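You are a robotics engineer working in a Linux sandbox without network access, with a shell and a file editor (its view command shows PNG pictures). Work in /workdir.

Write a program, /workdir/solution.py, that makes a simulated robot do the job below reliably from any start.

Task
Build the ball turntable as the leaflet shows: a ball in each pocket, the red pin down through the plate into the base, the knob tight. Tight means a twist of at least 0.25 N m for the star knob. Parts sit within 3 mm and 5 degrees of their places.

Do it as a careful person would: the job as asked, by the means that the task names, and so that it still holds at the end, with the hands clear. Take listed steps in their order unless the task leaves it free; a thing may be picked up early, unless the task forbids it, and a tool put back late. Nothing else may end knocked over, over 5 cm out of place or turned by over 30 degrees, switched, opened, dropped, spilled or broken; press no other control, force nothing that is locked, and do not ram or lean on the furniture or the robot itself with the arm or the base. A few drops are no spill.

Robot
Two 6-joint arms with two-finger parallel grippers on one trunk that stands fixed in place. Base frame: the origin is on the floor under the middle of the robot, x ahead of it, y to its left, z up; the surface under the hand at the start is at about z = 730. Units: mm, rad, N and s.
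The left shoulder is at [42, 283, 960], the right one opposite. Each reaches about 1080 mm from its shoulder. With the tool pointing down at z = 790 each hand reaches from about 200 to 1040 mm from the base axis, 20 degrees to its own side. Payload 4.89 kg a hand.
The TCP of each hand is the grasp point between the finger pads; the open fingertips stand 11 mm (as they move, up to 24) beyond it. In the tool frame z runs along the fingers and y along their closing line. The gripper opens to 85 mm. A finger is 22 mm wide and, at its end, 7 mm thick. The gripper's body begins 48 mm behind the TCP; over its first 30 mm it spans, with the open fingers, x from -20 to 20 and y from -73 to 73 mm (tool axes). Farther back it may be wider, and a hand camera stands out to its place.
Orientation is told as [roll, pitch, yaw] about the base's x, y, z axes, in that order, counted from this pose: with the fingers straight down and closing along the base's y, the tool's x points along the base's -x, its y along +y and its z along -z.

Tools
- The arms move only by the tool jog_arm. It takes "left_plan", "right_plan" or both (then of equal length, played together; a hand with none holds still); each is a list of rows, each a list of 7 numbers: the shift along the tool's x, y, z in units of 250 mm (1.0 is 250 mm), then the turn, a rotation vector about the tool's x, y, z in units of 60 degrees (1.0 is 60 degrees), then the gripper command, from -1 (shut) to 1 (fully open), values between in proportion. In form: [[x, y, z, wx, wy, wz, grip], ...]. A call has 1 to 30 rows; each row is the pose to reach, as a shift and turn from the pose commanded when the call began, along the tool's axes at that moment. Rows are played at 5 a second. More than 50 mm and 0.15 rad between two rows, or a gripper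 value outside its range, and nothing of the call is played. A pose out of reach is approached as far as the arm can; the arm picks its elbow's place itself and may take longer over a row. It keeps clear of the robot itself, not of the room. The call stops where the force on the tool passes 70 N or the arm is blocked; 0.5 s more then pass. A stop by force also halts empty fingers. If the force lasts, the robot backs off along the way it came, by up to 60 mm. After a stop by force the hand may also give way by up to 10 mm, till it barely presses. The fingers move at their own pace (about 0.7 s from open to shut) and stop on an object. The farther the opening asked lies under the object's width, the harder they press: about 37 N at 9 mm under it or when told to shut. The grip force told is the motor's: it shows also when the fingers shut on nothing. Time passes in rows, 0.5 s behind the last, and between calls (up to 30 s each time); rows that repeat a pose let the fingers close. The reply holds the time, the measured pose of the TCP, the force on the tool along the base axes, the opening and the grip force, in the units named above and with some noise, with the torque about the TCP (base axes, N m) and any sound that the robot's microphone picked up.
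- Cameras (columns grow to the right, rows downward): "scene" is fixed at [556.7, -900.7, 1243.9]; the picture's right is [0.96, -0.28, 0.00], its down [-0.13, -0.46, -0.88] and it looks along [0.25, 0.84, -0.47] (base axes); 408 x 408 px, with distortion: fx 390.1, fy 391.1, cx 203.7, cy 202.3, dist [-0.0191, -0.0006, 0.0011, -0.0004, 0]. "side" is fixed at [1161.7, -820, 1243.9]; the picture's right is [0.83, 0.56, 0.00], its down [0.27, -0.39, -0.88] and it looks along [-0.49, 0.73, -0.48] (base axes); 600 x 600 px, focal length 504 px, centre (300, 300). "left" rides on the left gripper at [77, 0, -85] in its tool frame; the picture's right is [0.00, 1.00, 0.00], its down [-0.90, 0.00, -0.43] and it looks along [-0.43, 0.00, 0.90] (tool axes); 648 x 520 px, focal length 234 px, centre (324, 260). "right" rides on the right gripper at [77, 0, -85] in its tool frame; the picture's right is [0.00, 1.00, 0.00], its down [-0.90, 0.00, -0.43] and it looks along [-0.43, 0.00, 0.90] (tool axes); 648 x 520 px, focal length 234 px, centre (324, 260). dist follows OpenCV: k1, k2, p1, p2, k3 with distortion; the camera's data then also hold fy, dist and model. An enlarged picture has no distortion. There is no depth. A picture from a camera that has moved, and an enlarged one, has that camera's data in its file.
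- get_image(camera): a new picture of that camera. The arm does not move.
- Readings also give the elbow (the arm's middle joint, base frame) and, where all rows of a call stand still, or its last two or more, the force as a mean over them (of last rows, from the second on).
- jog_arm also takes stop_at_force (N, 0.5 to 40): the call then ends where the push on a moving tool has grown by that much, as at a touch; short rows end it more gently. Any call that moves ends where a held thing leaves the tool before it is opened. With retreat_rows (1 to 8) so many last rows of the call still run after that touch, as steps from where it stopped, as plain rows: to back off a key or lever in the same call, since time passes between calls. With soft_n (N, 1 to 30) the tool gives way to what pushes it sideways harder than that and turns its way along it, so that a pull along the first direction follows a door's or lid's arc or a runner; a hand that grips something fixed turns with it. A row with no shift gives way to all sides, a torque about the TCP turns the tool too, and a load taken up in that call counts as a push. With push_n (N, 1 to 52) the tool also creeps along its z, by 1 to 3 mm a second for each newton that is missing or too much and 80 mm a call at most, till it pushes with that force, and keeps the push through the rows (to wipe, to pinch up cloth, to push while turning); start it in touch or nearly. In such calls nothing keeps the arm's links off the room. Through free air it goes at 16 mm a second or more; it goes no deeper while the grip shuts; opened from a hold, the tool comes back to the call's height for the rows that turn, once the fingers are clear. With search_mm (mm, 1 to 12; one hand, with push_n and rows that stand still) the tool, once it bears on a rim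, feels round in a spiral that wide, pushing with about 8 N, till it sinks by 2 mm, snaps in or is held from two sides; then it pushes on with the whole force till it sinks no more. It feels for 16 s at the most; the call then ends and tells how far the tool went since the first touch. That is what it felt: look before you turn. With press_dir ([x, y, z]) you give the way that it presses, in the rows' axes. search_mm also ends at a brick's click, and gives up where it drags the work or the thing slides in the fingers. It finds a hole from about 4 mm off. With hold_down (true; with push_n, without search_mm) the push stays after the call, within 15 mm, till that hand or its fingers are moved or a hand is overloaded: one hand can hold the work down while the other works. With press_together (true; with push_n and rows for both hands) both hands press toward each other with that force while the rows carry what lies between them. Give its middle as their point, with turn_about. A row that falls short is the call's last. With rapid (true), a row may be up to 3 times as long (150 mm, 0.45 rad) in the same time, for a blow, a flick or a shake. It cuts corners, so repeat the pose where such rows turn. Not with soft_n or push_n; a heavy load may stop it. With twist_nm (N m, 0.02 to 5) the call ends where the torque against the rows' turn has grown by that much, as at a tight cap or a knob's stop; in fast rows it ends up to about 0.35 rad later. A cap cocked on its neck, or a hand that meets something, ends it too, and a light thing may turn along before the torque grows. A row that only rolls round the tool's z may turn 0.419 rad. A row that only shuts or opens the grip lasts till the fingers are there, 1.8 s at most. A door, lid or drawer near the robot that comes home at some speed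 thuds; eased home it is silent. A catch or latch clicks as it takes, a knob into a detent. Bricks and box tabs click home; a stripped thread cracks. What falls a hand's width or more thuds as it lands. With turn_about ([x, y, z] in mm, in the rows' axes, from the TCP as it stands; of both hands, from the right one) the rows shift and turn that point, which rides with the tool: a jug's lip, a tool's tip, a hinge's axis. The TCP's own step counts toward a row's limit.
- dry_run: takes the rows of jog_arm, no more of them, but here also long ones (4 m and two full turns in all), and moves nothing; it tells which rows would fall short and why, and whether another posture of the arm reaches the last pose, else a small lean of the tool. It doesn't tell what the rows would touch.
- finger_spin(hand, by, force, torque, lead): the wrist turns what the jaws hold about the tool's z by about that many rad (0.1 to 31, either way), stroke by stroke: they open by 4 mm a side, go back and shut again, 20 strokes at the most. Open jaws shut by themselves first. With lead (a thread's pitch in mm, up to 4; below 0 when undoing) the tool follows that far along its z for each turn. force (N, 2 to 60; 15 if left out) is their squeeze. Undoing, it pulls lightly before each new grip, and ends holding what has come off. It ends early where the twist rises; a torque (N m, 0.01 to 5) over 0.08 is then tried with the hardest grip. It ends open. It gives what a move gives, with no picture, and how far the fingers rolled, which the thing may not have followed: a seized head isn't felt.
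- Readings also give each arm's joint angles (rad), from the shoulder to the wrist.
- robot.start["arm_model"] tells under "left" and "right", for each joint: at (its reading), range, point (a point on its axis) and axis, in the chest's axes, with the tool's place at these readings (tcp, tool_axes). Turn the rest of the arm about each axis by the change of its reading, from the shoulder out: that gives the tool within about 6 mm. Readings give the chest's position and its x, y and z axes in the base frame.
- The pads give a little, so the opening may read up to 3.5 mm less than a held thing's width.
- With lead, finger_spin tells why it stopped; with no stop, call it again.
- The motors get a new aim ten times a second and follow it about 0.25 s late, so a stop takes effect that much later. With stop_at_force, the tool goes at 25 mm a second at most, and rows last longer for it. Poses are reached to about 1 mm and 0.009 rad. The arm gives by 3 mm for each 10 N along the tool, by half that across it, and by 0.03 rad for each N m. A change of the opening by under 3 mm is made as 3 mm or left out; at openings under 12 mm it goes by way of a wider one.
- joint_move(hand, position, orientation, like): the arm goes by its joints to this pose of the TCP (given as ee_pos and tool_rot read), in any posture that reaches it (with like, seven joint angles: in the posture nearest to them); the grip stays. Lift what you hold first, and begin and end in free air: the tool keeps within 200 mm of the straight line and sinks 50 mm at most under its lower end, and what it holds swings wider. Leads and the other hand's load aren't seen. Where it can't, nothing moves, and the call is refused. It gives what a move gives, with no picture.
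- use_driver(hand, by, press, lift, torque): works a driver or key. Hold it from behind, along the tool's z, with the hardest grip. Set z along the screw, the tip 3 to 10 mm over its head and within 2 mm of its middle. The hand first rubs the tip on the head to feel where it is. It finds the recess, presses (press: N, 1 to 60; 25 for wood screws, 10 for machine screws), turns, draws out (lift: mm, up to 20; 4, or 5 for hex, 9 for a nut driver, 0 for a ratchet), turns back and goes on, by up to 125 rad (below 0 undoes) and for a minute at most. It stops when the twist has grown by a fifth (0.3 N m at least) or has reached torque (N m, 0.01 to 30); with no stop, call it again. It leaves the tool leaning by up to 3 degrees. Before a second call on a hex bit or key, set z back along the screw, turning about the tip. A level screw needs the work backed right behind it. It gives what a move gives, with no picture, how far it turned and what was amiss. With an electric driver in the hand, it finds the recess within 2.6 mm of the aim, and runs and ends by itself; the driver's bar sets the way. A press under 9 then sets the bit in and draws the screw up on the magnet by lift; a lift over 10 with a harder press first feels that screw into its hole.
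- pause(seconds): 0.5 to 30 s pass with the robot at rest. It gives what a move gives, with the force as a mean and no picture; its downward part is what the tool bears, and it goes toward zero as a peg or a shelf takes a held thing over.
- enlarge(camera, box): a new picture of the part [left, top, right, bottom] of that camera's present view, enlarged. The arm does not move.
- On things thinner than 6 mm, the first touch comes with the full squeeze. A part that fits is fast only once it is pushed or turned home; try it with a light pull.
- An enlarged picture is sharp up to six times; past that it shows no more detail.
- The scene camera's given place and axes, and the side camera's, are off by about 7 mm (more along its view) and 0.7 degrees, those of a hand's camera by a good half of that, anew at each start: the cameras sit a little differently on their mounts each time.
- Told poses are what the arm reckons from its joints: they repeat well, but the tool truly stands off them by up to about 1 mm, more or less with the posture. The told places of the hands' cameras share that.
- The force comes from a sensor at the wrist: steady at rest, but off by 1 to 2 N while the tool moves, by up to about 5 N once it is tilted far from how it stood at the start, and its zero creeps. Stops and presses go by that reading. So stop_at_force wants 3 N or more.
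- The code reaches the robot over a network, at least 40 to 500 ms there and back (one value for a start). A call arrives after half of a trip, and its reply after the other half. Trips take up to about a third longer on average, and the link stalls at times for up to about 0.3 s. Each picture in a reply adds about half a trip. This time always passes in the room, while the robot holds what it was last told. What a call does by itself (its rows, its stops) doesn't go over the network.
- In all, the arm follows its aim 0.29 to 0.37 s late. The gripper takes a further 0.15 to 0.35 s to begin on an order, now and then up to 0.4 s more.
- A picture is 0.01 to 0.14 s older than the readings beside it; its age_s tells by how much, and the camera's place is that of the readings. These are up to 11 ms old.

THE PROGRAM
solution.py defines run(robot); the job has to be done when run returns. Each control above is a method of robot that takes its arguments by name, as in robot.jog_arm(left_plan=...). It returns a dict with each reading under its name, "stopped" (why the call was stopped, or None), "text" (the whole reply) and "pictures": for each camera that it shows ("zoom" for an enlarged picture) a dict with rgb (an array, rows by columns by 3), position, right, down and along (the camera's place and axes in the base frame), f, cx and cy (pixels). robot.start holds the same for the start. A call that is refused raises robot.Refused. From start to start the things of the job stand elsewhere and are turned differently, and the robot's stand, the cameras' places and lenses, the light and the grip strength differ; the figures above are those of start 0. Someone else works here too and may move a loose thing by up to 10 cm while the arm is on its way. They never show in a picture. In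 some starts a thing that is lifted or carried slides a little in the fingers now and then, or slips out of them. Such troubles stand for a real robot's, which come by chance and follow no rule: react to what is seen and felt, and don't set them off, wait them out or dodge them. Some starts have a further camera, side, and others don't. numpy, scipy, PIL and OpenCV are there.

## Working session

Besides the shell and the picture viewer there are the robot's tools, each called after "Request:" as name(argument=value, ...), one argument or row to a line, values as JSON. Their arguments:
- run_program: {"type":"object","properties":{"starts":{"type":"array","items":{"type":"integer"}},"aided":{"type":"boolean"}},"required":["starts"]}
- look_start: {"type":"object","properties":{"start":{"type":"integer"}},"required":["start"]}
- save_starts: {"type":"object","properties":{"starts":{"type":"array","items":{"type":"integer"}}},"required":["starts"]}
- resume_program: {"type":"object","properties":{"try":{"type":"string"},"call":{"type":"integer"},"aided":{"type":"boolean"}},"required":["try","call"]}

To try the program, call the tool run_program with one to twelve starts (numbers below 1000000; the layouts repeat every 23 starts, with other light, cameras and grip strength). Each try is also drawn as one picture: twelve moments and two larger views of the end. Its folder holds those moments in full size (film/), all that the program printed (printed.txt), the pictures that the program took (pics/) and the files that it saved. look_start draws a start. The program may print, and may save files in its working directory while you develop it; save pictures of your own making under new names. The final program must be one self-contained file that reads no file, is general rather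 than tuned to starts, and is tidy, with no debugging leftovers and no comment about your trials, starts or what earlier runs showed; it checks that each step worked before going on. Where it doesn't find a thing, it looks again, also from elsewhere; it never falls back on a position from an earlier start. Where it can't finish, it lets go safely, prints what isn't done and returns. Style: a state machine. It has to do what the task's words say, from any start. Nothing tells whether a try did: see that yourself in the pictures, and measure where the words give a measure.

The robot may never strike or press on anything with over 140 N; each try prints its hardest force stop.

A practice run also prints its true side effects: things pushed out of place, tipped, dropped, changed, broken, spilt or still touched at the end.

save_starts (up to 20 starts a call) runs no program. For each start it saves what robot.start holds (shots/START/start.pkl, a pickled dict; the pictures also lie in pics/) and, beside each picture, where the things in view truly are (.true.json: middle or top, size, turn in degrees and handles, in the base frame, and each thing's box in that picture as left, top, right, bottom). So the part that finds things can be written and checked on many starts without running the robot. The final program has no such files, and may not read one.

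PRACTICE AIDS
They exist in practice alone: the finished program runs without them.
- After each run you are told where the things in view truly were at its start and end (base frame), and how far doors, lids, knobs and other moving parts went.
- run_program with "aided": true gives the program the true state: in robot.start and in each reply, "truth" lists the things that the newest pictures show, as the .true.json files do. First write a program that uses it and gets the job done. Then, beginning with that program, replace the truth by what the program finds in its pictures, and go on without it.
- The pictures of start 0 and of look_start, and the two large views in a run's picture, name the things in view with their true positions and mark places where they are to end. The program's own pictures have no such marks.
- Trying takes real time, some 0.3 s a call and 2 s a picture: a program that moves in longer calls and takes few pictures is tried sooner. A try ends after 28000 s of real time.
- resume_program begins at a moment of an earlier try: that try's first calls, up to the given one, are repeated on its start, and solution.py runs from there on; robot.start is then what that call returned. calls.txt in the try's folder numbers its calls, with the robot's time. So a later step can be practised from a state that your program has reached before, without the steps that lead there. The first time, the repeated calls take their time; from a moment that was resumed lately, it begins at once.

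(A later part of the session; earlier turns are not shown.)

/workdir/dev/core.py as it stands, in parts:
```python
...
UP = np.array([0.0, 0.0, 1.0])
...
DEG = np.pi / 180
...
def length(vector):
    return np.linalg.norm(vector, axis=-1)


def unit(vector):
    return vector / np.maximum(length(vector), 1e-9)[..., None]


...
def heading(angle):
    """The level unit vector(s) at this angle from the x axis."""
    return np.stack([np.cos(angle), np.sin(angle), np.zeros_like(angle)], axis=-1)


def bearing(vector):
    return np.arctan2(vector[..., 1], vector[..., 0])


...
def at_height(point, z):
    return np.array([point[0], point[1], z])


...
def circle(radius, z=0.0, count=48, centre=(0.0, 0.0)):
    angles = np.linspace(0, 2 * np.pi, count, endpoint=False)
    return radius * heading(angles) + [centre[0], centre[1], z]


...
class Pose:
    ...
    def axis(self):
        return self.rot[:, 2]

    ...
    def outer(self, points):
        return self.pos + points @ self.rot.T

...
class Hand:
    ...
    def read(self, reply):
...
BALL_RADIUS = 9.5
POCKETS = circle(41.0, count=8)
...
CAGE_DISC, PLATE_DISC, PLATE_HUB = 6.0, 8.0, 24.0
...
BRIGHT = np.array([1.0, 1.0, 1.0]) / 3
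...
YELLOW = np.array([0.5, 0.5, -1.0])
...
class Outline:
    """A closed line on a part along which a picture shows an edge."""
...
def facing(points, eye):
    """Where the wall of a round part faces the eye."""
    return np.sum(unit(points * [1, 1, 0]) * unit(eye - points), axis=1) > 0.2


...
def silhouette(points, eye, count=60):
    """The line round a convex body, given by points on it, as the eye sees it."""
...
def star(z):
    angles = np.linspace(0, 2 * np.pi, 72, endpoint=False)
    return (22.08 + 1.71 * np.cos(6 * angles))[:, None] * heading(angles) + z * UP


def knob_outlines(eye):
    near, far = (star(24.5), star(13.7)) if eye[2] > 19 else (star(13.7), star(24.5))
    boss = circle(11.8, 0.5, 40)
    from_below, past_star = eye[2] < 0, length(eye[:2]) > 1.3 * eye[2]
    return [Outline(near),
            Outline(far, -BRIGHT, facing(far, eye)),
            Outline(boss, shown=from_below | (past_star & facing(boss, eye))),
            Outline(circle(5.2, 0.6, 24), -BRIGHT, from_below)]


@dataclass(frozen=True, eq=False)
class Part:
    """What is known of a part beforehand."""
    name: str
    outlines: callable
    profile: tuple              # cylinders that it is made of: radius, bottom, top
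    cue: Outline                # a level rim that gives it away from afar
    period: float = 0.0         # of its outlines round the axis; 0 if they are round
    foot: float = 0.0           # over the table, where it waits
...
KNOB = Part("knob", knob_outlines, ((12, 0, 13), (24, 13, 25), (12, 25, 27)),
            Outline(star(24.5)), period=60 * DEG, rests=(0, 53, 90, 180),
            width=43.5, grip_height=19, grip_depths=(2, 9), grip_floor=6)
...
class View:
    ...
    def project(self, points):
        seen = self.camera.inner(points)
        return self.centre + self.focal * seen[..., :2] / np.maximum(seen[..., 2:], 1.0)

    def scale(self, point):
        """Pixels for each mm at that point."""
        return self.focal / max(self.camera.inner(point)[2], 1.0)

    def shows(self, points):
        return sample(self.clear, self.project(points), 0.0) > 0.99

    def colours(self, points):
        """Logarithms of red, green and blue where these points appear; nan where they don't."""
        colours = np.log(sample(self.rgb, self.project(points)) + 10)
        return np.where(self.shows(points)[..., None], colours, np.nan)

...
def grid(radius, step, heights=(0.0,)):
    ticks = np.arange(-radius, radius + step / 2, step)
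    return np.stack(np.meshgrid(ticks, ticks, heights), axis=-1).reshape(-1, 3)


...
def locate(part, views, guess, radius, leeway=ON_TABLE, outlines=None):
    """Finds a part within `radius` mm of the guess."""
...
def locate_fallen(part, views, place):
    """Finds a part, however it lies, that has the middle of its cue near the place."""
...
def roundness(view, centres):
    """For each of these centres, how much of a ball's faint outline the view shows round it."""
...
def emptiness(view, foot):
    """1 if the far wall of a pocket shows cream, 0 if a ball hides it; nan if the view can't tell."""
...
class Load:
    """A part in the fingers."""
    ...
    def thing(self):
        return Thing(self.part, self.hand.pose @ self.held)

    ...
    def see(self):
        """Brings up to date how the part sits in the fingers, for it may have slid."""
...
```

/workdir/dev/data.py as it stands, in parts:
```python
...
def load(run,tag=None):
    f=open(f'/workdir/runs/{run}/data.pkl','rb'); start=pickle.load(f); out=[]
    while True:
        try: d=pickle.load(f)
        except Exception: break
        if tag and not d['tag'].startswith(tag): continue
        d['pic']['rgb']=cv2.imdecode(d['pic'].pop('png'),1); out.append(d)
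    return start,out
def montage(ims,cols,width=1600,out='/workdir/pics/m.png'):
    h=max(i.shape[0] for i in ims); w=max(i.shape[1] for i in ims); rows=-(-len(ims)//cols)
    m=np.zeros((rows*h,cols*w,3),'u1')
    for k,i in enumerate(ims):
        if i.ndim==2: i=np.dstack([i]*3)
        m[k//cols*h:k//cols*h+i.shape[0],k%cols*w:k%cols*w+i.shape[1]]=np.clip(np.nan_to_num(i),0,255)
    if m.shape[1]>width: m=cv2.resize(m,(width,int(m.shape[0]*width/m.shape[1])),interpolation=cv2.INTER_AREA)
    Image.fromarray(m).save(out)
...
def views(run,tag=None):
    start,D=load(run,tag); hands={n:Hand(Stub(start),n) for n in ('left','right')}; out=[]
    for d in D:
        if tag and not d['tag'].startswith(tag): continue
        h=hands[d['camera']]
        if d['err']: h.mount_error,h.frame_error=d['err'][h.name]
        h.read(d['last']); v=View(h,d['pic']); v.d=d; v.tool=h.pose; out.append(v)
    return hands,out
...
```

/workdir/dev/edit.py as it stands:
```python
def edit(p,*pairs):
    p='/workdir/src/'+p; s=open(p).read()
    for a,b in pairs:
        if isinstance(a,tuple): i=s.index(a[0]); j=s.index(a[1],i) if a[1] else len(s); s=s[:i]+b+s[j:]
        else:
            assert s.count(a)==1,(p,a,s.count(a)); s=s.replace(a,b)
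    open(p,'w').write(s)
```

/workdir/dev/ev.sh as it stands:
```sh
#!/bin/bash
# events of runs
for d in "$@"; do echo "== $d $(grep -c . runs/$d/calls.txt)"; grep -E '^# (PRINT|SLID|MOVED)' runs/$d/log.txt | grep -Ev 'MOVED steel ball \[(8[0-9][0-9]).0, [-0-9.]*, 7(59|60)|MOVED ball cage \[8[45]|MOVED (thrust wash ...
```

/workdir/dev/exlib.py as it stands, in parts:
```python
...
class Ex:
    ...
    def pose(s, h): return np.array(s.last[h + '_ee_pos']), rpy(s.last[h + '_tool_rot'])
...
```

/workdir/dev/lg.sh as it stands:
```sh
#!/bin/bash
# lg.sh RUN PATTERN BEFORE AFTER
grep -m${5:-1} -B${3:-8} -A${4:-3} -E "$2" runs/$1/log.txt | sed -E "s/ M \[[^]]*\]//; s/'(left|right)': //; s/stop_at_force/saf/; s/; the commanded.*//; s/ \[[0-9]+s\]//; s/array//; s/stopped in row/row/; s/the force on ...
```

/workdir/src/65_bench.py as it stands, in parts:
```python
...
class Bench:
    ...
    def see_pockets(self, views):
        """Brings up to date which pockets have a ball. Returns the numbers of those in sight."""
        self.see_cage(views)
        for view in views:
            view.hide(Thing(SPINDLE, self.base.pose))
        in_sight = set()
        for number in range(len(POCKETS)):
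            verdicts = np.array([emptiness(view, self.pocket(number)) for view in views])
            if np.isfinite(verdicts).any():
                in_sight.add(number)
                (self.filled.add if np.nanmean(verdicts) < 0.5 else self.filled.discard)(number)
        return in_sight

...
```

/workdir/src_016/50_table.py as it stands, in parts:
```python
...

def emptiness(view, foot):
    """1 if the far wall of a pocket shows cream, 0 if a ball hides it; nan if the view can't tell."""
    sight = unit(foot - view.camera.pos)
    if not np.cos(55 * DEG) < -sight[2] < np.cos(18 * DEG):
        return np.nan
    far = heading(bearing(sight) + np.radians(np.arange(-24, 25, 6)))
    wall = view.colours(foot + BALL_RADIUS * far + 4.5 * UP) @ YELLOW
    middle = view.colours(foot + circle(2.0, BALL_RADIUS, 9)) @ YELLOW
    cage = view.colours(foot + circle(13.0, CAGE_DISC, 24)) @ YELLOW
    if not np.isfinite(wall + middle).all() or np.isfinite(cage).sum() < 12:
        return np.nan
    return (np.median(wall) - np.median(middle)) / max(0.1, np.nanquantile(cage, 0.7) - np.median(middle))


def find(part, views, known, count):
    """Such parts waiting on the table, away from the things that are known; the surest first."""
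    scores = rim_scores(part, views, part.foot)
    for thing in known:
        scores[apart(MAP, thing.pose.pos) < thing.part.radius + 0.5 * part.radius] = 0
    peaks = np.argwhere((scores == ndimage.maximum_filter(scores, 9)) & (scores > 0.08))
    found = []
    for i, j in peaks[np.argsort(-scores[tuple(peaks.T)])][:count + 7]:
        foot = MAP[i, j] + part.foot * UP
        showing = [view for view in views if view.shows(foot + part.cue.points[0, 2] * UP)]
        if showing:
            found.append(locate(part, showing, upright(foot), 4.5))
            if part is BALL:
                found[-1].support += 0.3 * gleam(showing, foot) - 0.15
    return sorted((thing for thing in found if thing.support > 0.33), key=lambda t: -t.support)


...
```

```bash
cd /workdir/dev && cat > t_y2.py <<'EOF'
from data import *
def pockets():
    for k in (0,1):
        for d in pickle.load(open(f'/tmp/pock{k}.pkl','rb')):
            v=object.__new__(View); v.camera=d['cam']; v.focal=d['focal']; v.centre=d['centre']; v.rgb=d['rgb'].astype('f4'); v.clear=d['clear'].astype('f4')
            for i,p in enumerate(d['pose'].outer(POCKETS)): yield d,v,at_height(p,750),i in d['filled']
def feats(view,foot):
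    sight=unit(foot-view.camera.pos); slant=np.degrees(np.arccos(-sight[2]))
    far=heading(bearing(sight)+np.radians(np.arange(-24,25,6)))
    med=lambda x: np.nanmedian(x) if np.isfinite(x).sum()>len(x)/2 else np.nan
    W=view.colours(foot+BALL_RADIUS*far+4.5*UP); Fl=view.colours(foot+circle(1.5,0,9)); C=view.colours(foot+circle(13.0,CAGE_DISC,24)); 
    beyond=view.colours(foot+10.6*far+6*UP)
    cage=np.nanquantile(C@YELLOW,.7) if np.isfinite(C[:,0]).sum()>=12 else np.nan
    cb=np.nanquantile(C@BRIGHT,.7) if np.isfinite(C[:,0]).sum()>=12 else np.nan
    fl=med(Fl@YELLOW); mid=med(view.colours(foot+circle(2.0,BALL_RADIUS,9))@YELLOW)
    ref=np.fmin(fl,mid)
    r=lambda x,ref:(x-ref)/max(.1,cage-ref)
    rd=roundness(view,foot+BALL_RADIUS*UP+grid(1.,.5)).max()
    return [slant,emptiness(view,foot),r(med(W@YELLOW),fl),r(med(W@YELLOW),ref),r(med(beyond@YELLOW),ref),med(W@YELLOW)-cage,med(W@BRIGHT)-cb,rd]
if __name__=='__main__':
    import warnings; warnings.simplefilter('ignore')
    X=[];Y=[];I=[]
    for d,v,p,full in pockets(): X.append(feats(v,p)); Y.append(full); I.append((d['run'],d['n']))
    X=np.array(X);Y=np.array(Y); pickle.dump((X,Y,I),open('/tmp/pf.pkl','wb'))
    names='old wall/floor wall/min beyond/min wallY-cage wallB-cage round'.split()
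    for lo,hi in ((0,12),(12,18),(18,25),(25,35),(35,45),(45,55),(55,70)):
        m=(X[:,0]>=lo)&(X[:,0]<hi); print('slant',lo,hi,'empty',(m&~Y).sum(),'full',(m&Y).sum())
        for k,n in enumerate(names):
            a=X[m&~Y,k+1];b=X[m&Y,k+1];a=a[np.isfinite(a)];b=b[np.isfinite(b)]
            if len(a) and len(b): print('   ',n.ljust(12),np.quantile(a,[0,.02,.5,.98,1]),np.quantile(b,[0,.02,.5,.98,1]))
EOF
python3 t_y2.py
```

```text
slant 0 12 empty 110 full 182
    wall/floor   [0.56 0.62 0.87 1.25 1.43] [-0.15  0.03  0.45  0.87  1.05]
    wall/min     [0.56 0.62 0.87 1.25 1.43] [-0.    0.08  0.46  0.87  1.05]
    beyond/min   [0.85 0.9  0.97 1.02 1.02] [0.33 0.41 0.82 0.98 1.02]
    wallY-cage   [-0.12 -0.09 -0.03  0.05  0.09] [-0.25 -0.22 -0.13 -0.03  0.01]
    wallB-cage   [-1.1  -1.04 -0.56 -0.17 -0.15] [-0.56 -0.4  -0.09  0.16  0.26]
    round        [0.65 0.69 0.82 0.89 0.93] [0.46 0.49 0.7  0.88 0.93]
slant 12 18 empty 86 full 117
    wall/floor   [0.72 0.78 1.04 1.41 1.6 ] [-1.23 -0.65  0.09  0.31  0.36]
    wall/min     [0.72 0.78 1.04 1.41 1.6 ] [-0.47 -0.2   0.14  0.31  0.36]
    beyond/min   [0.86 0.87 0.96 1.01 1.03] [-0.08  0.04  0.39  0.81  1.01]
    wallY-cage   [-0.06 -0.05  0.01  0.09  0.12] [-0.25 -0.25 -0.21 -0.15 -0.12]
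    wallB-cage   [-1.18 -1.15 -0.82 -0.34 -0.27] [-0.31 -0.2   0.01  0.39  0.57]
    round        [0.61 0.67 0.82 0.89 0.92] [0.52 0.56 0.7  0.85 0.85]
slant 18 25 empty 157 full 364
    old          [0.72 0.9  1.22 1.82 2.18] [-0.84 -0.51 -0.03  0.2   0.35]
    wall/floor   [0.73 0.9  1.22 1.82 2.19] [-2.12 -1.66 -0.28  0.17  0.36]
    wall/min     [0.73 0.9  1.22 1.82 2.19] [-0.84 -0.51 -0.03  0.22  0.36]
    beyond/min   [0.71 0.82 0.97 1.03 1.03] [-0.61 -0.27  0.14  0.42  0.52]
    wallY-cage   [-0.06 -0.02  0.05  0.13  0.19] [-0.3  -0.27 -0.22 -0.16 -0.12]
    wallB-cage   [-1.28 -1.25 -0.82 -0.36 -0.29] [-0.3  -0.19  0.23  0.73  0.83]
    round        [0.39 0.5  0.71 0.87 0.9 ] [0.45 0.53 0.73 0.87 0.89]
slant 25 35 empty 330 full 607
    old          [0.85 0.98 1.31 1.88 2.02] [-1.09 -0.69 -0.09  0.14  0.28]
    wall/floor   [0.88 0.98 1.3  1.87 2.01] [-2.66 -2.16 -0.76  0.06  0.29]
    wall/min     [0.88 0.98 1.3  1.87 2.01] [-1.09 -0.68 -0.09  0.16  0.29]
    beyond/min   [0.65 0.88 0.97 1.02 1.03] [-1.11 -0.59 -0.02  0.26  0.48]
    wallY-cage   [-0.02 -0.    0.07  0.16  0.18] [-0.3  -0.27 -0.22 -0.14 -0.1 ]
    wallB-cage   [-1.38 -1.34 -0.97 -0.45 -0.27] [-0.31 -0.12  0.3   0.73  0.84]
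    round        [0.   0.19 0.52 0.68 0.73] [0.13 0.51 0.72 0.87 0.91]
slant 35 45 empty 317 full 604
    old          [0.16 0.4  1.4  2.39 2.51] [-1.19 -0.7  -0.13  0.07  0.17]
    wall/floor   [0.67 0.95 1.33 2.12 2.29] [-2.69 -2.58 -1.98 -0.68 -0.27]
    wall/min     [0.67 0.95 1.33 2.12 2.29] [-1.19 -0.71 -0.13  0.08  0.17]
    beyond/min   [0.84 0.9  0.97 1.02 1.03] [-1.49 -0.89 -0.2   0.12  0.23]
    wallY-cage   [-0.07 -0.01  0.07  0.18  0.19] [-0.3  -0.27 -0.2  -0.11 -0.07]
    wallB-cage   [-1.56 -1.55 -1.03 -0.5  -0.35] [-0.52 -0.29  0.11  0.51  0.66]
    round        [0.   0.   0.35 0.55 0.6 ] [0.   0.   0.65 0.88 0.93]
slant 45 55 empty 6 full 16
    old          [0.33 0.34 0.67 0.82 0.83] [-0.26 -0.26 -0.17 -0.08 -0.08]
    wall/floor   [1.44 1.44 1.46 1.47 1.47] [-2.53 -2.52 -2.42 -2.16 -2.13]
    wall/min     [1.44 1.44 1.46 1.47 1.47] [-0.41 -0.4  -0.26 -0.08 -0.08]
    beyond/min   [0.99 0.99 0.99 0.99 1.  ] [-0.54 -0.53 -0.37 -0.15 -0.15]
    wallY-cage   [0.1 0.1 0.1 0.1 0.1] [-0.23 -0.22 -0.17 -0.13 -0.12]
    wallB-cage   [-1.24 -1.24 -1.23 -1.22 -1.22] [-0.27 -0.26 -0.07  0.13  0.16]
    round        [0.05 0.09 0.39 0.43 0.43] [0.03 0.03 0.38 0.65 0.72]
slant 55 70 empty 0 full 0
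```

```bash
cd /workdir/dev && python3 - <<'EOF'
from data import *
X,Y,I=pickle.load(open('/tmp/pf.pkl','rb'))
m=(X[:,0]>15)&(X[:,0]<55)
for n,s in dict(a=X[:,3],b=X[:,3]-.5*X[:,6],c=X[:,3]-X[:,6],d=(X[:,3]+X[:,4])/2,e=(X[:,3]+X[:,4])/2-.5*X[:,6]).items():
    ok=m&np.isfinite(s); a=np.sort(s[ok&~Y]); b=np.sort(s[ok&Y]); print(n,len(a),len(b),a[:5],b[-5:],np.median(a),np.median(b))
EOF
```

```text
a 727 1500 [0.67 0.73 0.77 0.79 0.82] [0.28 0.29 0.3  0.31 0.36] 1.2754816809114367 -0.08656151602590949
b 725 1499 [0.99 1.07 1.07 1.08 1.08] [0.3  0.31 0.32 0.34 0.35] 1.75165195478143 -0.20258336393475934
c 725 1499 [1.13 1.24 1.25 1.26 1.27] [0.42 0.43 0.43 0.46 0.49] 2.240506654661078 -0.2994870204540181
d 716 1494 [0.79 0.84 0.85 0.87 0.88] [0.4  0.41 0.41 0.41 0.52] 1.122814465617151 -0.048417698168476686
e 716 1493 [1.04 1.06 1.12 1.12 1.12] [0.43 0.44 0.5  0.51 0.59] 1.5951515029327559 -0.18373075962495672
```

```bash
cd /workdir && cat > /tmp/e.py <<'EOF'
import sys; sys.path.insert(0,'/workdir/dev')
from edit import edit
edit('50_table.py',(('def emptiness(','def find('),'''def emptiness(view, foot):
    """Over 1 where a pocket shows its far wall, cream and in shade; near 0 where a ball hides it.

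    It is nan where the view can't tell.
    """
    sight = unit(foot - view.camera.pos)
    if not np.cos(55 * DEG) < -sight[2] < np.cos(18 * DEG):
        return np.nan
    far = heading(bearing(sight) + np.radians(np.arange(-24, 25, 6)))
    cues = np.stack([YELLOW, BRIGHT], axis=1)
    wall, floor, middle, cage = (view.colours(foot + points) @ cues for points in (
        BALL_RADIUS * far + 4.5 * UP, circle(1.5, count=9), circle(2.0, BALL_RADIUS, 9),
        circle(13.0, CAGE_DISC, 24)))
    if not np.isfinite(wall + floor + middle).all() or np.isfinite(cage[:, 0]).sum() < 12:
        return np.nan
    steel = min(np.median(floor[:, 0]), np.median(middle[:, 0]))
    wall, cage = np.median(wall, axis=0), np.nanquantile(cage, 0.7, axis=0)
    return (wall[0] - steel) / max(0.1, cage[0] - steel) + (cage[1] - wall[1]) / 2


'''))
edit('65_bench.py',("np.nanmean(verdicts) < 0.5","np.nanmean(verdicts) < 0.65"))
EOF
python3 /tmp/e.py && ./build.sh && cd dev && python3 - <<'EOF'
from t_y2 import *
R=np.array([(emptiness(v,p),f) for d,v,p,f in pockets()]); R=R[np.isfinite(R[:,0])]
print(len(R),np.sort(R[R[:,1]==0,0])[:4],np.sort(R[R[:,1]==1,0])[-4:])
EOF
cd ..; for d in runs/01[0-7]_*; do grep -H -E "PRINT.*don't hold|INJECT" $d/log.txt 2>/dev/null | awk '/INJECT/{skip=1;next} {if(skip)skip=0; else print}' | cut -c6-100; done
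```

```text
2021 [1.07 1.08 1.09 1.1 ] [0.28 0.28 0.3  0.35]
016_start93/log.txt:# PRINT fit_washer: the fingers don't hold the washer
016_start93/log.txt:# PRINT fit_washer: the fingers don't hold the washer
017_start119/log.txt:# PRINT fit_disc: the fingers don't hold the cage
017_start119/log.txt:# PRINT take: the fingers don't hold the washer
```

```bash
cd /workdir && W=150 dev/lg.sh 017_start119 "fit_disc: the fingers" 12 0; W=150 dev/lg.sh 016_start92 "fit_disc: the fingers" 8 0;  W=170 dev/lg.sh 017_start119 "take: the fingers" 22 0
```

```text
# STATE take 73
74 135.7  {13} [674.5, 150.2, 849.4] [0.002, -0.002, 0.588] F [-0.5, -0.4, -0.3] w 48.4 0.0 
75 enlarge pick_up<take
# seen pick_up cage [674.6 150.3 730. ] moved [-0.2  0.5  0. ] sup 0.99 tilt 0.0 truth- (([-0.6, -0.3,  0. ]), 0, 66.0)
76 137.8  {3} [674.8, 150.0, 779.1] [0.0, 0.0, 0.586] F [-0.4, 0.2, 0.3] w 48.0 0.2 
77 enlarge pick_up<take
# seen pick_up cage [674.4 150.1 730. ] moved [-0.2 -0.2  0. ] sup 0.98 tilt 0.0 truth- (([-0.4, -0.1,  0. ]), 0, 66.0)
78 140.6  {7, 'saf': 5.0} [674.3, 150.0, 761.1] [0.0, -0.002, 0.586] F [-0.5, -0.3, 0.5] w 48.0 0.1 
79 143.0  {4} [674.4, 150.0, 761.3] [0.0, -0.002, 0.586] F [-0.8, -0.4, 1.3] w 29.3 33.5 
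# PRINT todo {'knob': 0, 'pin': 0, 'washer': 0, 'ball': 0}
80 145.1  {3} [674.4, 150.2, 771.5] [0.0, -0.002, 0.586] F [-0.5, 0.2, 1.4] w 0.0 23.5 row 3 (right hand): the held thing left the tool
# STATE fit_disc 80
# PRINT fit_disc: the fingers don't hold the cage
473 1104.9  {7} [885.4, -306.6, 969.3] [0.002, -0.281, 0.002] F [0.0, -0.3, 0.5] w 84.7 0.0 
474 enlarge survey
# seen see_turntable base [851.1 -92.2 730. ] moved [-0.9 -0.2  0. ] sup 0.71 tilt 0.0 truth- (([-1.1,  0.2,  0. ]), 0, -90.0)
# STATE search 474
475 1112.2  {12} [911.3, -228.0, 849.9] [0.0, -0.003, -1.155] F [-0.9, -0.3, 0.3] w 84.7 0.0 
476 enlarge search
477 1116.2  {13} [869.1, -228.6, 849.9] [0.004, -0.438, 0.071] F [-1.1, -1.1, 0.0] w 84.7 0.0 
478 enlarge search
479 1120.1  {13} [910.1, -224.2, 849.4] [0.001, 0.0, 1.29] F [-1.2, -0.1, 0.5] w 84.7 0.0 
480 enlarge search
# loose [('knob', [899, -410, 730], 0.51, np.float64(0.0)), ('washer', [911, -227, 733], 0.88, np.float64(10.2))]
# STATE take 480
481 1136.9  {20} [913.0, -225.8, 849.4] [-0.091, 0.021, -1.162] F [-0.4, 0.2, 0.0] w 53.9 0.1 
482 enlarge pick_up<take
# seen pick_up washer [ 910.9 -227.1  733.4] moved [-0.4  0.   0. ] sup 0.91 tilt 10.2 truth- (([-0. , -0.2, -0.4]), 11, -34.0)
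483 1138.8  {3} [913.2, -227.0, 773.5] [-0.087, 0.019, -1.16] F [-0.4, 0.3, 0.9] w 53.9 0.2 
484 enlarge pick_up<take
# seen pick_up washer [ 911.  -227.2  733.4] moved [-0.2 -0.1  0. ] sup 0.8 tilt 10.2 truth- (([-0. , -0.1, -0.4]), 11, -34.0)
485 1141.6  {7, 'saf': 5.0} [913.3, -226.0, 757.4] [-0.085, 0.019, -1.16] F [-1.0, -0.2, 0.7] w 53.9 0.1 
486 1143.8  {4} [913.7, -225.9, 758.1] [-0.084, 0.018, -1.16] F [-0.3, -0.1, 3.3] w 0.0 27.1 
# MOVED thrust washer [913.0, -226.0, 732.0] -34.0 0 last [ 911. -227.  735.]
# MOVED pin block [917.0, -300.0, 745.0] -98.0 0 last [ 918. -297.  745.]
# PRINT take: the fingers don't hold the washer
```

```bash
cd /workdir && grep -n -E "^# (STATE|loose|seen|held|PRINT|SLID|MOVED)" runs/017_start119/log.txt | sed -n '/INJECT knob/,$p' | grep -v see_turntable | cut -c1-190 | head -70; grep -E "^# loose" runs/017_start117/log.txt | tail -3 | cut -c1-400
```

```text
740:# PRINT INJECT knob 4 20 [ 899.6 -410.   751.3]
742:# SLID knob [ 1.6  0.  19.7] -> [329.2 196.7 110.2] [912.0, -470.0, 743.0] tilt 180
744:# PRINT start_knob: the fingers don't hold the knob
745:# STATE recover 547
753:# seen see_seated knob [854.9 -91.8 795.6] moved [ 4.1  0.  -1.4] sup 0.14 tilt 0.2 truth- (array([  57.1, -378.3,  -66.1]), 180, -69.0)
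754:# STATE survey 554
776:# STATE search 574
783:# loose [('knob', [912, -468, 756], 0.79, np.float64(179.8))]
784:# STATE take 580
787:# seen pick_up knob [ 912.3 -468.9  756.4] moved [-0.1  0.   0. ] sup 0.81 tilt 179.8 truth- (array([-0.4, -1.1,  0.1]), 180, -69.0)
790:# seen pick_up knob [ 912.3 -469.   756.4] moved [-0.1 -0.1  0. ] sup 0.6 tilt 179.8 truth- (array([-0.3, -1. ,  0.1]), 180, -69.0)
794:# STATE set_down 587
796:# held knob fit-exp [-2.9  5.5  1.5] tilt 179.8 179.4 truth-exp (array([ 0.5, -0. ,  0.4]), 180, -69.0)
804:# STATE survey 595
826:# STATE search 615
877:# loose [('knob', [663, -126, 751], 0.46, np.float64(90.1))]
878:# STATE take 665
881:# seen pick_up knob [ 663.6 -125.6  751.5] moved [0.3 0.4 0. ] sup 0.43 tilt 90.1 truth- (array([4.9, 8.8, 0.6]), 90, -30.0)
884:# seen pick_up knob [ 663.6 -126.1  751.5] moved [ 0.3 -0.1  0. ] sup 0.39 tilt 90.1 truth- (array([4.8, 9.3, 0.6]), 90, -30.0)
888:# STATE set_down 672
890:# held knob fit-exp [0.3 2.1 9.1] tilt 90.1 91.2 truth-exp (array([5.7, 9.6, 0.8]), 90, -29.0)
894:# SLID knob [-3.1 -0.2  9.7] -> [-1.6  0.3 10.7] [689.0, -91.0, 763.0] tilt 177
897:# MOVED star knob [690.0, -91.0, 743.0] -1.0 180 last [690. -91. 748.]
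900:# STATE survey 680
922:# STATE search 700
929:# loose [('knob', [690, -90, 756], 0.73, np.float64(179.7))]
930:# STATE take 706
934:# seen pick_up knob [690.1 -90.  756.6] moved [-0.2  0.2  0. ] sup 0.6 tilt 179.7 truth- (array([-0. , -1. , -0.1]), 180, -1.0)
937:# seen pick_up knob [690.5 -90.3 756.6] moved [ 0.2 -0.2  0. ] sup 0.47 tilt 179.7 truth- (array([-0.4, -0.7, -0.1]), 180, -1.0)
941:# STATE set_down 714
943:# held knob fit-exp [-4.8  1.2  1.8] tilt 179.7 179.5 truth-exp (array([-0.4, -0.6,  0.4]), 180, -1.0)
946:# SLID knob [ 0.6 -0.7 14.1] -> [-0.9  0.2 13.1] [686.0, -80.0, 841.0] tilt 90
952:# STATE survey 722
974:# STATE search 742
1005:# loose [('knob', [682, -91, 751], 0.7, np.float64(90.9))]
1006:# STATE take 772
1009:# seen pick_up knob [681.2 -88.9 751.7] moved [-0.9  2.5  0. ] sup 0.33 tilt 90.9 truth- (array([ 0.4, -2.8,  0.5]), 90, -20.0)
1010:# PRINT take: the knob is not where it was
1011:# STATE recover 774
1020:# seen see_seated knob [856.5 -95.3 795. ] moved [ 5.3 -3.2 -2. ] sup 0.14 tilt 1.6 truth- (array([-170.5,   16.6,  -56.5]), 90, -20.0)
1021:# STATE survey 782
1043:# STATE search 802
1062:# loose [('knob', [681, -91, 751], 0.69, np.float64(90.9))]
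1063:# STATE take 820
1066:# seen pick_up knob [680.1 -87.9 751.9] moved [-1.8  3.5  0. ] sup 0.24 tilt 90.9 truth- (array([ 1.1, -3.7,  0.3]), 90, -20.0)
1067:# PRINT take: the knob is not where it was
1068:# STATE recover 822
1076:# seen see_seated knob [850.2 -89.1 791. ] moved [-1.   2.9 -6. ] sup 0.16 tilt 4.1 truth- (array([-163.6,   10.9,  -52.4]), 90, -20.0)
1077:# STATE survey 829
1099:# STATE search 849
1158:# loose []
1159:# STATE take 907
1160:# PRINT take: no knob in sight
1161:# STATE give_up 907
1162:# PRINT Not done: fit the knob, tighten, straighten pin
# loose [('plate', [919, 240, 730], 0.67, np.float64(0.0)), ('pin', [704, -210, 730], 0.87, np.float64(0.0)), ('washer', [921, -102, 746], 0.57, np.float64(0.0)), ('knob', [669, -10, 730], 0.67, np.float64(0.0)), ('ball', [922, -104, 734], 0.48, np.float64(0.0))]
# loose [('plate', [919, 241, 730], 0.66, np.float64(0.0)), ('pin', [704, -210, 730], 0.81, np.float64(0.0)), ('washer', [921, -102, 746], 0.59, np.float64(0.0)), ('knob', [669, -11, 730], 0.68, np.float64(0.0)), ('ball', [922, -104, 734], 0.46, np.float64(0.0))]
# loose [('plate', [919, 240, 730], 0.64, np.float64(0.0)), ('pin', [704, -209, 730], 0.87, np.float64(0.0)), ('washer', [921, -102, 746], 0.57, np.float64(0.0)), ('knob', [669, -11, 730], 0.79, np.float64(0.0)), ('ball', [921, -103, 735], 0.49, np.float64(0.0))]
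```

```bash
cd /workdir && W=200 dev/lg.sh 017_start116 "set_down: no way" 16 0
```

```text
493 enlarge search
# loose [('knob', [631, 48, 756], 0.78, np.float64(179.4))]
# STATE take 493
494 1066.6  {11} [520.5, 439.6, 1009.5] [0.002, 0.002, 0.0] F [-0.1, 0.0, 0.0] w 85.3 0.1 
495 1070.8  {17} [632.3, 57.0, 850.2] [0.003, 0.688, 1.506] F [-0.2, 1.5, 0.1] w 61.2 0.0 
496 enlarge pick_up<take
# seen pick_up knob [631.7  48.7 756.8] moved [0.  0.3 0. ] sup 0.77 tilt 179.4 truth- (([ 0.3, -0.8, -0.3]), 180, 131.0)
497 1072.6  {3} [632.6, 57.7, 784.0] [0.002, 0.688, 1.504] F [0.1, 1.8, 0.1] w 61.2 0.1 
498 enlarge pick_up<take
# seen pick_up knob [631.5  48.7 756.8] moved [-0.2  0.3  0. ] sup 0.77 tilt 179.4 truth- (([ 0.5, -0.8, -0.3]), 180, 131.0)
499 1075.6  {9, 'saf': 5.0} [632.3, 57.3, 754.7] [0.003, 0.688, 1.504] F [0.6, 1.3, 0.1] w 61.2 0.0 
500 1078.3  {4} [632.3, 57.4, 754.9] [0.002, 0.688, 1.504] F [0.5, 1.5, 0.3] w 43.5 36.4 
501 1079.7  {3} [632.4, 57.4, 762.4] [0.003, 0.688, 1.504] F [0.7, 1.7, -1.4] w 43.5 36.3 
# STATE set_down 501
502 enlarge see<set_down
# held knob fit-exp [-0.5  0.  -0.4] tilt 179.4 179.8 truth-exp (([ 0.2, -0.5,  0.2]), 180, 131.0)
# PRINT set_down: no way to put the knob down
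```

```bash
cd /workdir/dev && cat > t_z.py <<'EOF'
from data import *
hands,V=views('017_start119')
V={v.d['n']:v for v in V}
print([ (n,v.d['tag']) for n,v in V.items() if n>735 and 'survey' not in v.d['tag']][:30])
ims=[]
for n in (576,578,580,588,667,673,768,770,772,774,822,715):
    if n in V:
        v=V[n]; t=[t for t in v.d['truth'] if t['name']=='star knob'][0]; p=v.project(np.array(t['centre'],float)).astype(int); r=int(40*v.scale(np.array(t['centre'],float)))
        im=np.pad((255*(v.d['pic']['rgb']/255.)**.55).astype('u1'),((400,400),(400,400),(0,0)))[p[1]+400-r:p[1]+400+r,p[0]+400-r:p[0]+400+r]
        ims.append(cv2.putText(cv2.resize(im,(360,360)),str(n),(5,20),0,.7,(255,255,0),2))
montage(ims,4,1440)
EOF
python3 t_z.py
```

```text
[(744, 'search'), (746, 'search'), (748, 'search'), (750, 'search'), (752, 'search'), (754, 'search'), (756, 'search'), (758, 'search'), (760, 'search'), (762, 'search'), (764, 'search'), (766, 'search'), (768, 'search'), (770, 'search'), (772, 'search'), (774, 'pick_up<take'), (780, 'seated<recover'), (782, 'seated<recover'), (804, 'search'), (806, 'search'), (808, 'search'), (810, 'search'), (812, 'search'), (814, 'search'), (816, 'search'), (818, 'search'), (820, 'search'), (822, 'pick_up<take'), (827, 'seated<recover'), (829, 'seated<recover')]
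```

View /workdir/pics/m.png

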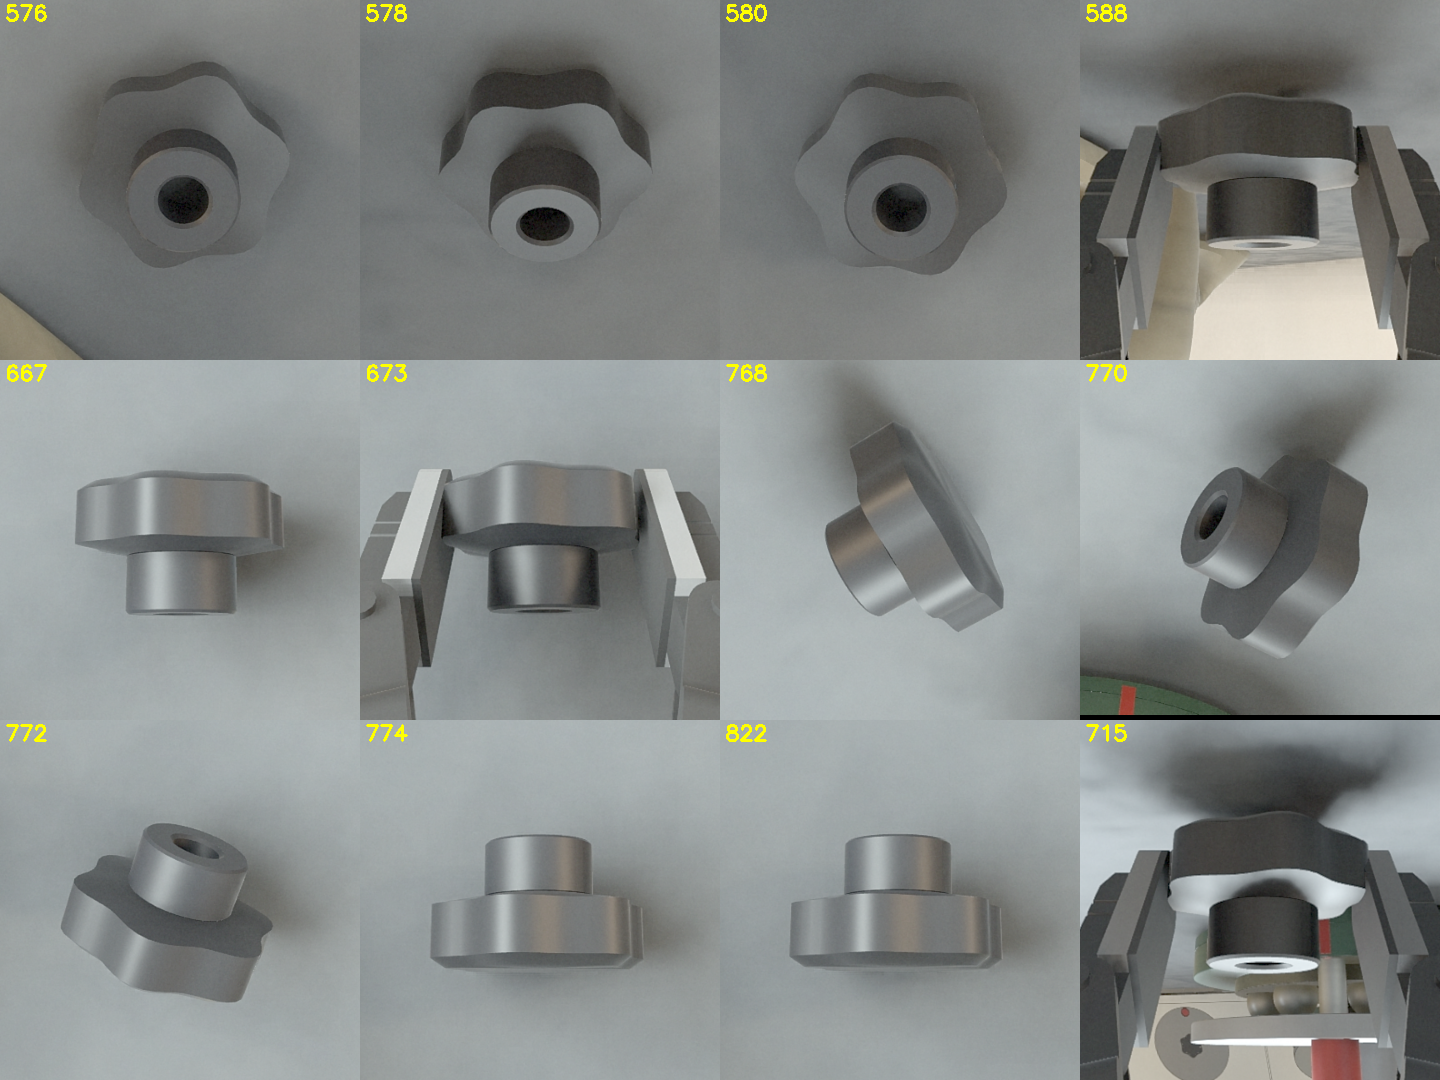

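```bash
cd /workdir && dev/ev.sh 016_start92; grep -c "left the tool" runs/*/log.txt | grep -v ":0"; grep -h "left the tool" runs/01[0-6]*/log.txt | sed -E "s/ M \[[^]]*\]//" | cut -c1-200 | head; W=170 dev/lg.sh 016_start92 "PRINT" 10 0
```

```text
== 016_start92 385
      1 SLID cage [ 0.1  0.5 23.5] -> [ 33.7  41.9 111.2] [728.0, 75.0, 739.0] tilt 0
      1 PRINT fit_disc: the right arm was stopped: stopped in row 8 (right hand): the held thing left the tool; the commanded pose is now the measured one
      1 SLID ball [ 0.9  0.3 17.5] -> [ 1.1  0.  14.4] [874.0, -126.0, 836.0] tilt 0
      1 SLID ball [-0.1 -0.3 18.1] -> [ 0.6 -0.2 16.1] [826.0, -61.0, 834.0] tilt 0
      1 SLID ball [ 0.3  0.1 18.3] -> [-0.1  0.5 13.7] [855.0, -53.0, 837.0] tilt 10
      1 SLID plate [ 1.2  0.3 22.7] -> [ 1.8 -0.4 25.9] [851.0, -93.0, 781.0] tilt 0
      1 PRINT fit_disc: the plate stops 3 mm short of its place
      1 PRINT The turntable is built.
runs/010_start0/log.txt:2
runs/012_start4/log.txt:2
runs/015_start80/log.txt:1
runs/016_start92/log.txt:2
runs/016_start93/log.txt:2
runs/017_start119/log.txt:1
115 909.1 jog_arm {'right_plan': 1} [850.5, -92.7, 824.7] [0.002, 0.002, -0.099] F [-1.5, 0.0, -0.3] w 43.5 3.0 stopped in row 1 (right hand): the held thing left the tool; the commanded pose is now t
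205 1017.7 jog_arm {'right_plan': 1} [849.5, -93.2, 826.6] [0.0, -0.002, -1.013] F [-0.2, 1.4, 0.2] w 43.5 4.4 stopped in row 1 (right hand): the held thing left the tool; the commanded pose is now th
390 747.1  {'right': 12} [875.8, -156.1, 849.6] [-0.009, 0.002, 0.44] F [0.4, -0.6, 0.7] w 0.0 20.8 stopped in row 9 (right hand): the held thing left the tool; the commanded pose is now the measured 
# PRINT fit_washer: the right arm was stopped: stopped in row 9 (right hand): the held thing left the tool; the commanded pose is now the measured one
96 219.0  {'left': 13} [788.6, 223.4, 849.4] [-0.002, 0.005, -0.086] F [0.4, 0.6, -0.6] w 0.0 24.0 stopped in row 6 (left hand): the held thing left the tool; the commanded pose is now the measured on
50 100.5  {'right': 10} [774.9, 47.5, 849.5] [0.003, 0.005, 0.36] F [-0.5, -0.6, -0.3] w 0.0 23.4 stopped in row 8 (right hand): the held thing left the tool; the commanded pose is now the measured on
# PRINT fit_disc: the right arm was stopped: stopped in row 8 (right hand): the held thing left the tool; the commanded pose is now the measured one
263 597.9  {'right': 3} [956.3, -210.8, 774.5] [-0.002, -0.087, 0.958] F [-0.1, -1.3, 0.0] w 24.3 0.7 stopped in row 3 (right hand): the held thing left the tool; the commanded pose is now the measure
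297 648.2  {'right': 2} [956.4, -210.2, 775.2] [-0.001, -0.087, 0.956] F [-0.4, -0.8, 0.1] w 0.0 21.5 stopped in row 2 (right hand): the held thing left the tool; the commanded pose is now the measure
# seen pick_up cage [707.7  86.4 730. ] moved [-0.1 -0.1  0. ] sup 0.98 tilt 0.0 truth- (([-0.7,  0.6,  0. ]), 0, 8.0)
45 91.2  {3} [707.1, 86.4, 779.7] [0.002, -0.002, 0.498] F [-0.3, -0.2, -0.2] w 48.0 0.1 
46 enlarge pick_up<take
# seen pick_up cage [707.5  86.6 730. ] moved [-0.1  0.2  0. ] sup 0.99 tilt 0.0 truth- (([-0.5,  0.4,  0. ]), 0, 8.0)
47 94.2  {7, 'saf': 5.0} [706.9, 86.6, 761.9] [0.002, -0.002, 0.498] F [-0.5, 0.2, -0.3] w 48.0 0.1 
48 96.7  {4} [706.9, 86.6, 762.0] [0.002, -0.002, 0.498] F [0.0, 0.3, -0.2] w 28.0 28.6 
49 98.1  {2} [708.3, 86.5, 769.1] [0.002, -0.002, 0.498] F [0.7, -0.7, -1.1] w 28.0 29.0 
# STATE fit_disc 49
50 100.5  {10} [774.9, 47.5, 849.5] [0.003, 0.005, 0.36] F [-0.5, -0.6, -0.3] w 0.0 23.4 row 8 (right hand): the held thing left the tool
# SLID cage [ 0.1  0.5 23.5] -> [ 33.7  41.9 111.2] [728.0, 75.0, 739.0] tilt 0
# PRINT fit_disc: the right arm was stopped: row 8 (right hand): the held thing left the tool
```

```bash
cd /workdir && cat > /tmp/e.py <<'EOF'
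import sys; sys.path.insert(0,'/workdir/dev')
from edit import edit
edit('30_parts.py',(('def knob_outlines(','@dataclass(frozen'),'''def knob_outlines(eye):
    steepness = (eye[2] - 19) / max(length(eye[:2]), 1.0)
    near, far = (star(24.5), star(13.7)) if steepness > 0 else (star(13.7), star(24.5))
    boss = circle(11.8, 0.5, 40)
    from_below, past_star = steepness < -0.3, steepness < 0.65
    lines = [Outline(near, shown=(abs(steepness) > 0.3) | facing(near, eye)),
             Outline(far, None if past_star else -BRIGHT, facing(far, eye)),
             Outline(boss, shown=from_below | (past_star & facing(boss, eye))),
             Outline(circle(5.2, 0.6, 24), -BRIGHT, from_below)]
    if abs(steepness) < 0.65:
        grip = silhouette(np.vstack([near, far]), eye, 90)
        neck = silhouette(np.vstack([boss, boss + 13 * UP]), eye)
        lines += [Outline(grip, shown=np.abs(grip[:, 2] - 19) < 4.5),
                  Outline(neck, shown=(1.5 < neck[:, 2]) & (neck[:, 2] < 12 - 20 * max(steepness, 0)))]
    return lines


'''))
EOF
cp dev/core.py /tmp/core_old.py; python3 /tmp/e.py && ./build.sh && cd dev && cat > t_z2.py <<'EOF'
import sys,importlib.util
if sys.argv[1]=='old':
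    sp=importlib.util.spec_from_file_location('core','/tmp/core_old.py'); m=importlib.util.module_from_spec(sp); sys.modules['core']=m; sp.loader.exec_module(m)
from data import *
for run in ('017_start116','017_start118','017_start119'):
    hands,V=views(run,'search'); P=views(run,'pick_up')[1]; H=views(run,'see<set_down')[1]
    for i in range(0,len(V)-2,3):
        vs=V[i:i+3]; t=[t for t in vs[0].d['truth'] if t['name']=='star knob']
        if not t or t[0]['tilt']<20: continue
        t=t[0]; c=np.array(t['centre'],float)
        if not all(v.shows(c) and length(v.project(c)-[324,260])<110 for v in vs): continue
        th=locate_fallen(KNOB,vs,c+[2,-3,3]); s=f"{run} {vs[0].d['n']} tilt {t['tilt']} sup {th.support:.2f} err {th.middle-c} {np.degrees(np.arccos(th.pose.axis[2])):.0f}"
        for v in [p for p in P if 0<p.d['n']-vs[0].d['n']<12]:
            k=locate(KNOB,[v],th.pose,12.); s+=f" | pick {k.support:.2f} {length(k.middle-c):.1f}"
        print(s)
    for v in H:
        if v.d['load'][0]!='knob': continue
        t=[t for t in v.d['truth'] if t['name']=='star knob'][0]; h=v.hand; h.read(v.d['last']); h.look_at=lambda *a:v
        L=Load(h,KNOB,Pose(*v.d['load'][1:])); e0=L.thing.middle-t['centre']; L.see(); print('  held',v.d['n'],t['tilt'],e0,L.thing.middle-t['centre'],np.degrees(np.arccos(L.thing.pose.axis[2])).round())
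EOF
(python3 t_z2.py old > /tmp/o1 2>&1 & python3 t_z2.py new > /tmp/o2 2>&1; wait); cat /tmp/o1; echo; cat /tmp/o2
```

```text
017_start116 489 tilt 180 sup 0.78 err [-0.38  0.57  0.39] 179 | pick 0.74 1.0 | pick 0.69 1.0
  held 502 180 [-0.23  0.48 -0.22] [-0.73  0.49 -0.64] 180.0
  held 508 180 [-0.43  0.59 -0.64] [-0.58  0.65 -1.56] 180.0
  held 510 180 [-0.58  0.65 -1.56] [-0.58  0.67 -1.57] 180.0
  held 512 180 [-0.58  0.67 -1.57] [-0.57  0.67 -1.57] 179.0
  held 513 180 [-0.57  0.67 -1.57] [-0.58  0.67 -1.57] 179.0
017_start118 412 tilt 180 sup 0.71 err [-0.89 -0.09  0.12] 179 | pick 0.63 1.4 | pick 0.43 1.2
017_start118 470 tilt 90 sup 0.58 err [-0.54 -0.75 -0.56] 91 | pick 0.32 2.8 | pick 0.25 6.1
017_start118 532 tilt 90 sup 0.58 err [-0.57 -0.62 -0.27] 91 | pick 0.53 0.8 | pick 0.57 0.5
  held 424 180 [-1.27 -0.52 -0.78] [-5.28  3.13  0.71] 179.0
  held 544 90 [-0.36 -0.82  0.52] [0.27 1.45 5.35] 89.0
017_start119 576 tilt 180 sup 0.79 err [ 0.46  1.08 -0.13] 180 | pick 0.81 1.2 | pick 0.60 1.0
017_start119 661 tilt 90 sup 0.52 err [ 0.44  0.55 -0.54] 90 | pick 0.42 1.4 | pick 0.41 1.2
017_start119 702 tilt 180 sup 0.73 err [0.22 0.89 0.14] 180 | pick 0.60 1.0 | pick 0.47 0.8
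017_start119 768 tilt 90 sup 0.70 err [ 0.78  0.24 -0.5 ] 91 | pick 0.33 3.0
017_start119 816 tilt 90 sup 0.69 err [ 0.69  0.25 -0.34] 91 | pick 0.22 3.9
  held 588 180 [-0.46  0.01 -0.43] [-3.31  5.56  1.03] 179.0
  held 673 90 [-5.71 -9.58 -0.76] [-5.39 -7.48  8.34] 91.0
  held 715 180 [ 0.39  0.58 -0.36] [-4.44  1.79  1.47] 179.0

017_start116 489 tilt 180 sup 0.77 err [-0.35  0.48  0.28] 179 | pick 0.77 0.9 | pick 0.77 1.0
  held 502 180 [-0.23  0.48 -0.22] [-0.73  0.49 -0.64] 180.0
  held 508 180 [-0.43  0.59 -0.64] [-0.58  0.65 -1.56] 180.0
  held 510 180 [-0.58  0.65 -1.56] [-0.58  0.67 -1.57] 180.0
  held 512 180 [-0.58  0.67 -1.57] [-0.57  0.67 -1.57] 179.0
  held 513 180 [-0.57  0.67 -1.57] [-0.58  0.67 -1.57] 179.0
017_start118 412 tilt 180 sup 0.71 err [-0.88 -0.1   0.13] 179 | pick 0.66 1.4 | pick 0.53 1.3
017_start118 470 tilt 90 sup 0.65 err [-0.54 -0.79 -0.5 ] 91 | pick 0.65 0.7 | pick 0.79 0.9
017_start118 532 tilt 90 sup 0.68 err [-0.55 -0.53 -0.38] 90 | pick 0.68 0.5 | pick 0.77 0.6
  held 424 180 [-1.27 -0.52 -0.78] [-1.97  0.33 -0.5 ] 180.0
  held 544 90 [-0.36 -0.82  0.52] [-0.27  0.33  2.95] 90.0
017_start119 576 tilt 180 sup 0.78 err [ 0.46  1.08 -0.13] 180 | pick 0.81 1.2 | pick 0.61 1.0
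017_start119 661 tilt 90 sup 0.68 err [ 0.4  0.5 -0.5] 90 | pick 0.47 1.3 | pick 0.54 0.8
017_start119 702 tilt 180 sup 0.74 err [0.22 0.89 0.14] 180 | pick 0.57 1.0 | pick 0.56 0.9
017_start119 768 tilt 90 sup 0.77 err [ 0.76  0.13 -0.38] 91 | pick 0.72 1.0
017_start119 816 tilt 90 sup 0.77 err [ 0.69  0.19 -0.28] 91 | pick 0.77 1.0
  held 588 180 [-0.46  0.01 -0.43] [-1.35  2.25  0.13] 180.0
  held 673 90 [-5.71 -9.58 -0.76] [-4.88 -7.24  8.47] 90.0
  held 715 180 [ 0.39  0.58 -0.36] [-4.91  1.63  1.57] 180.0
```

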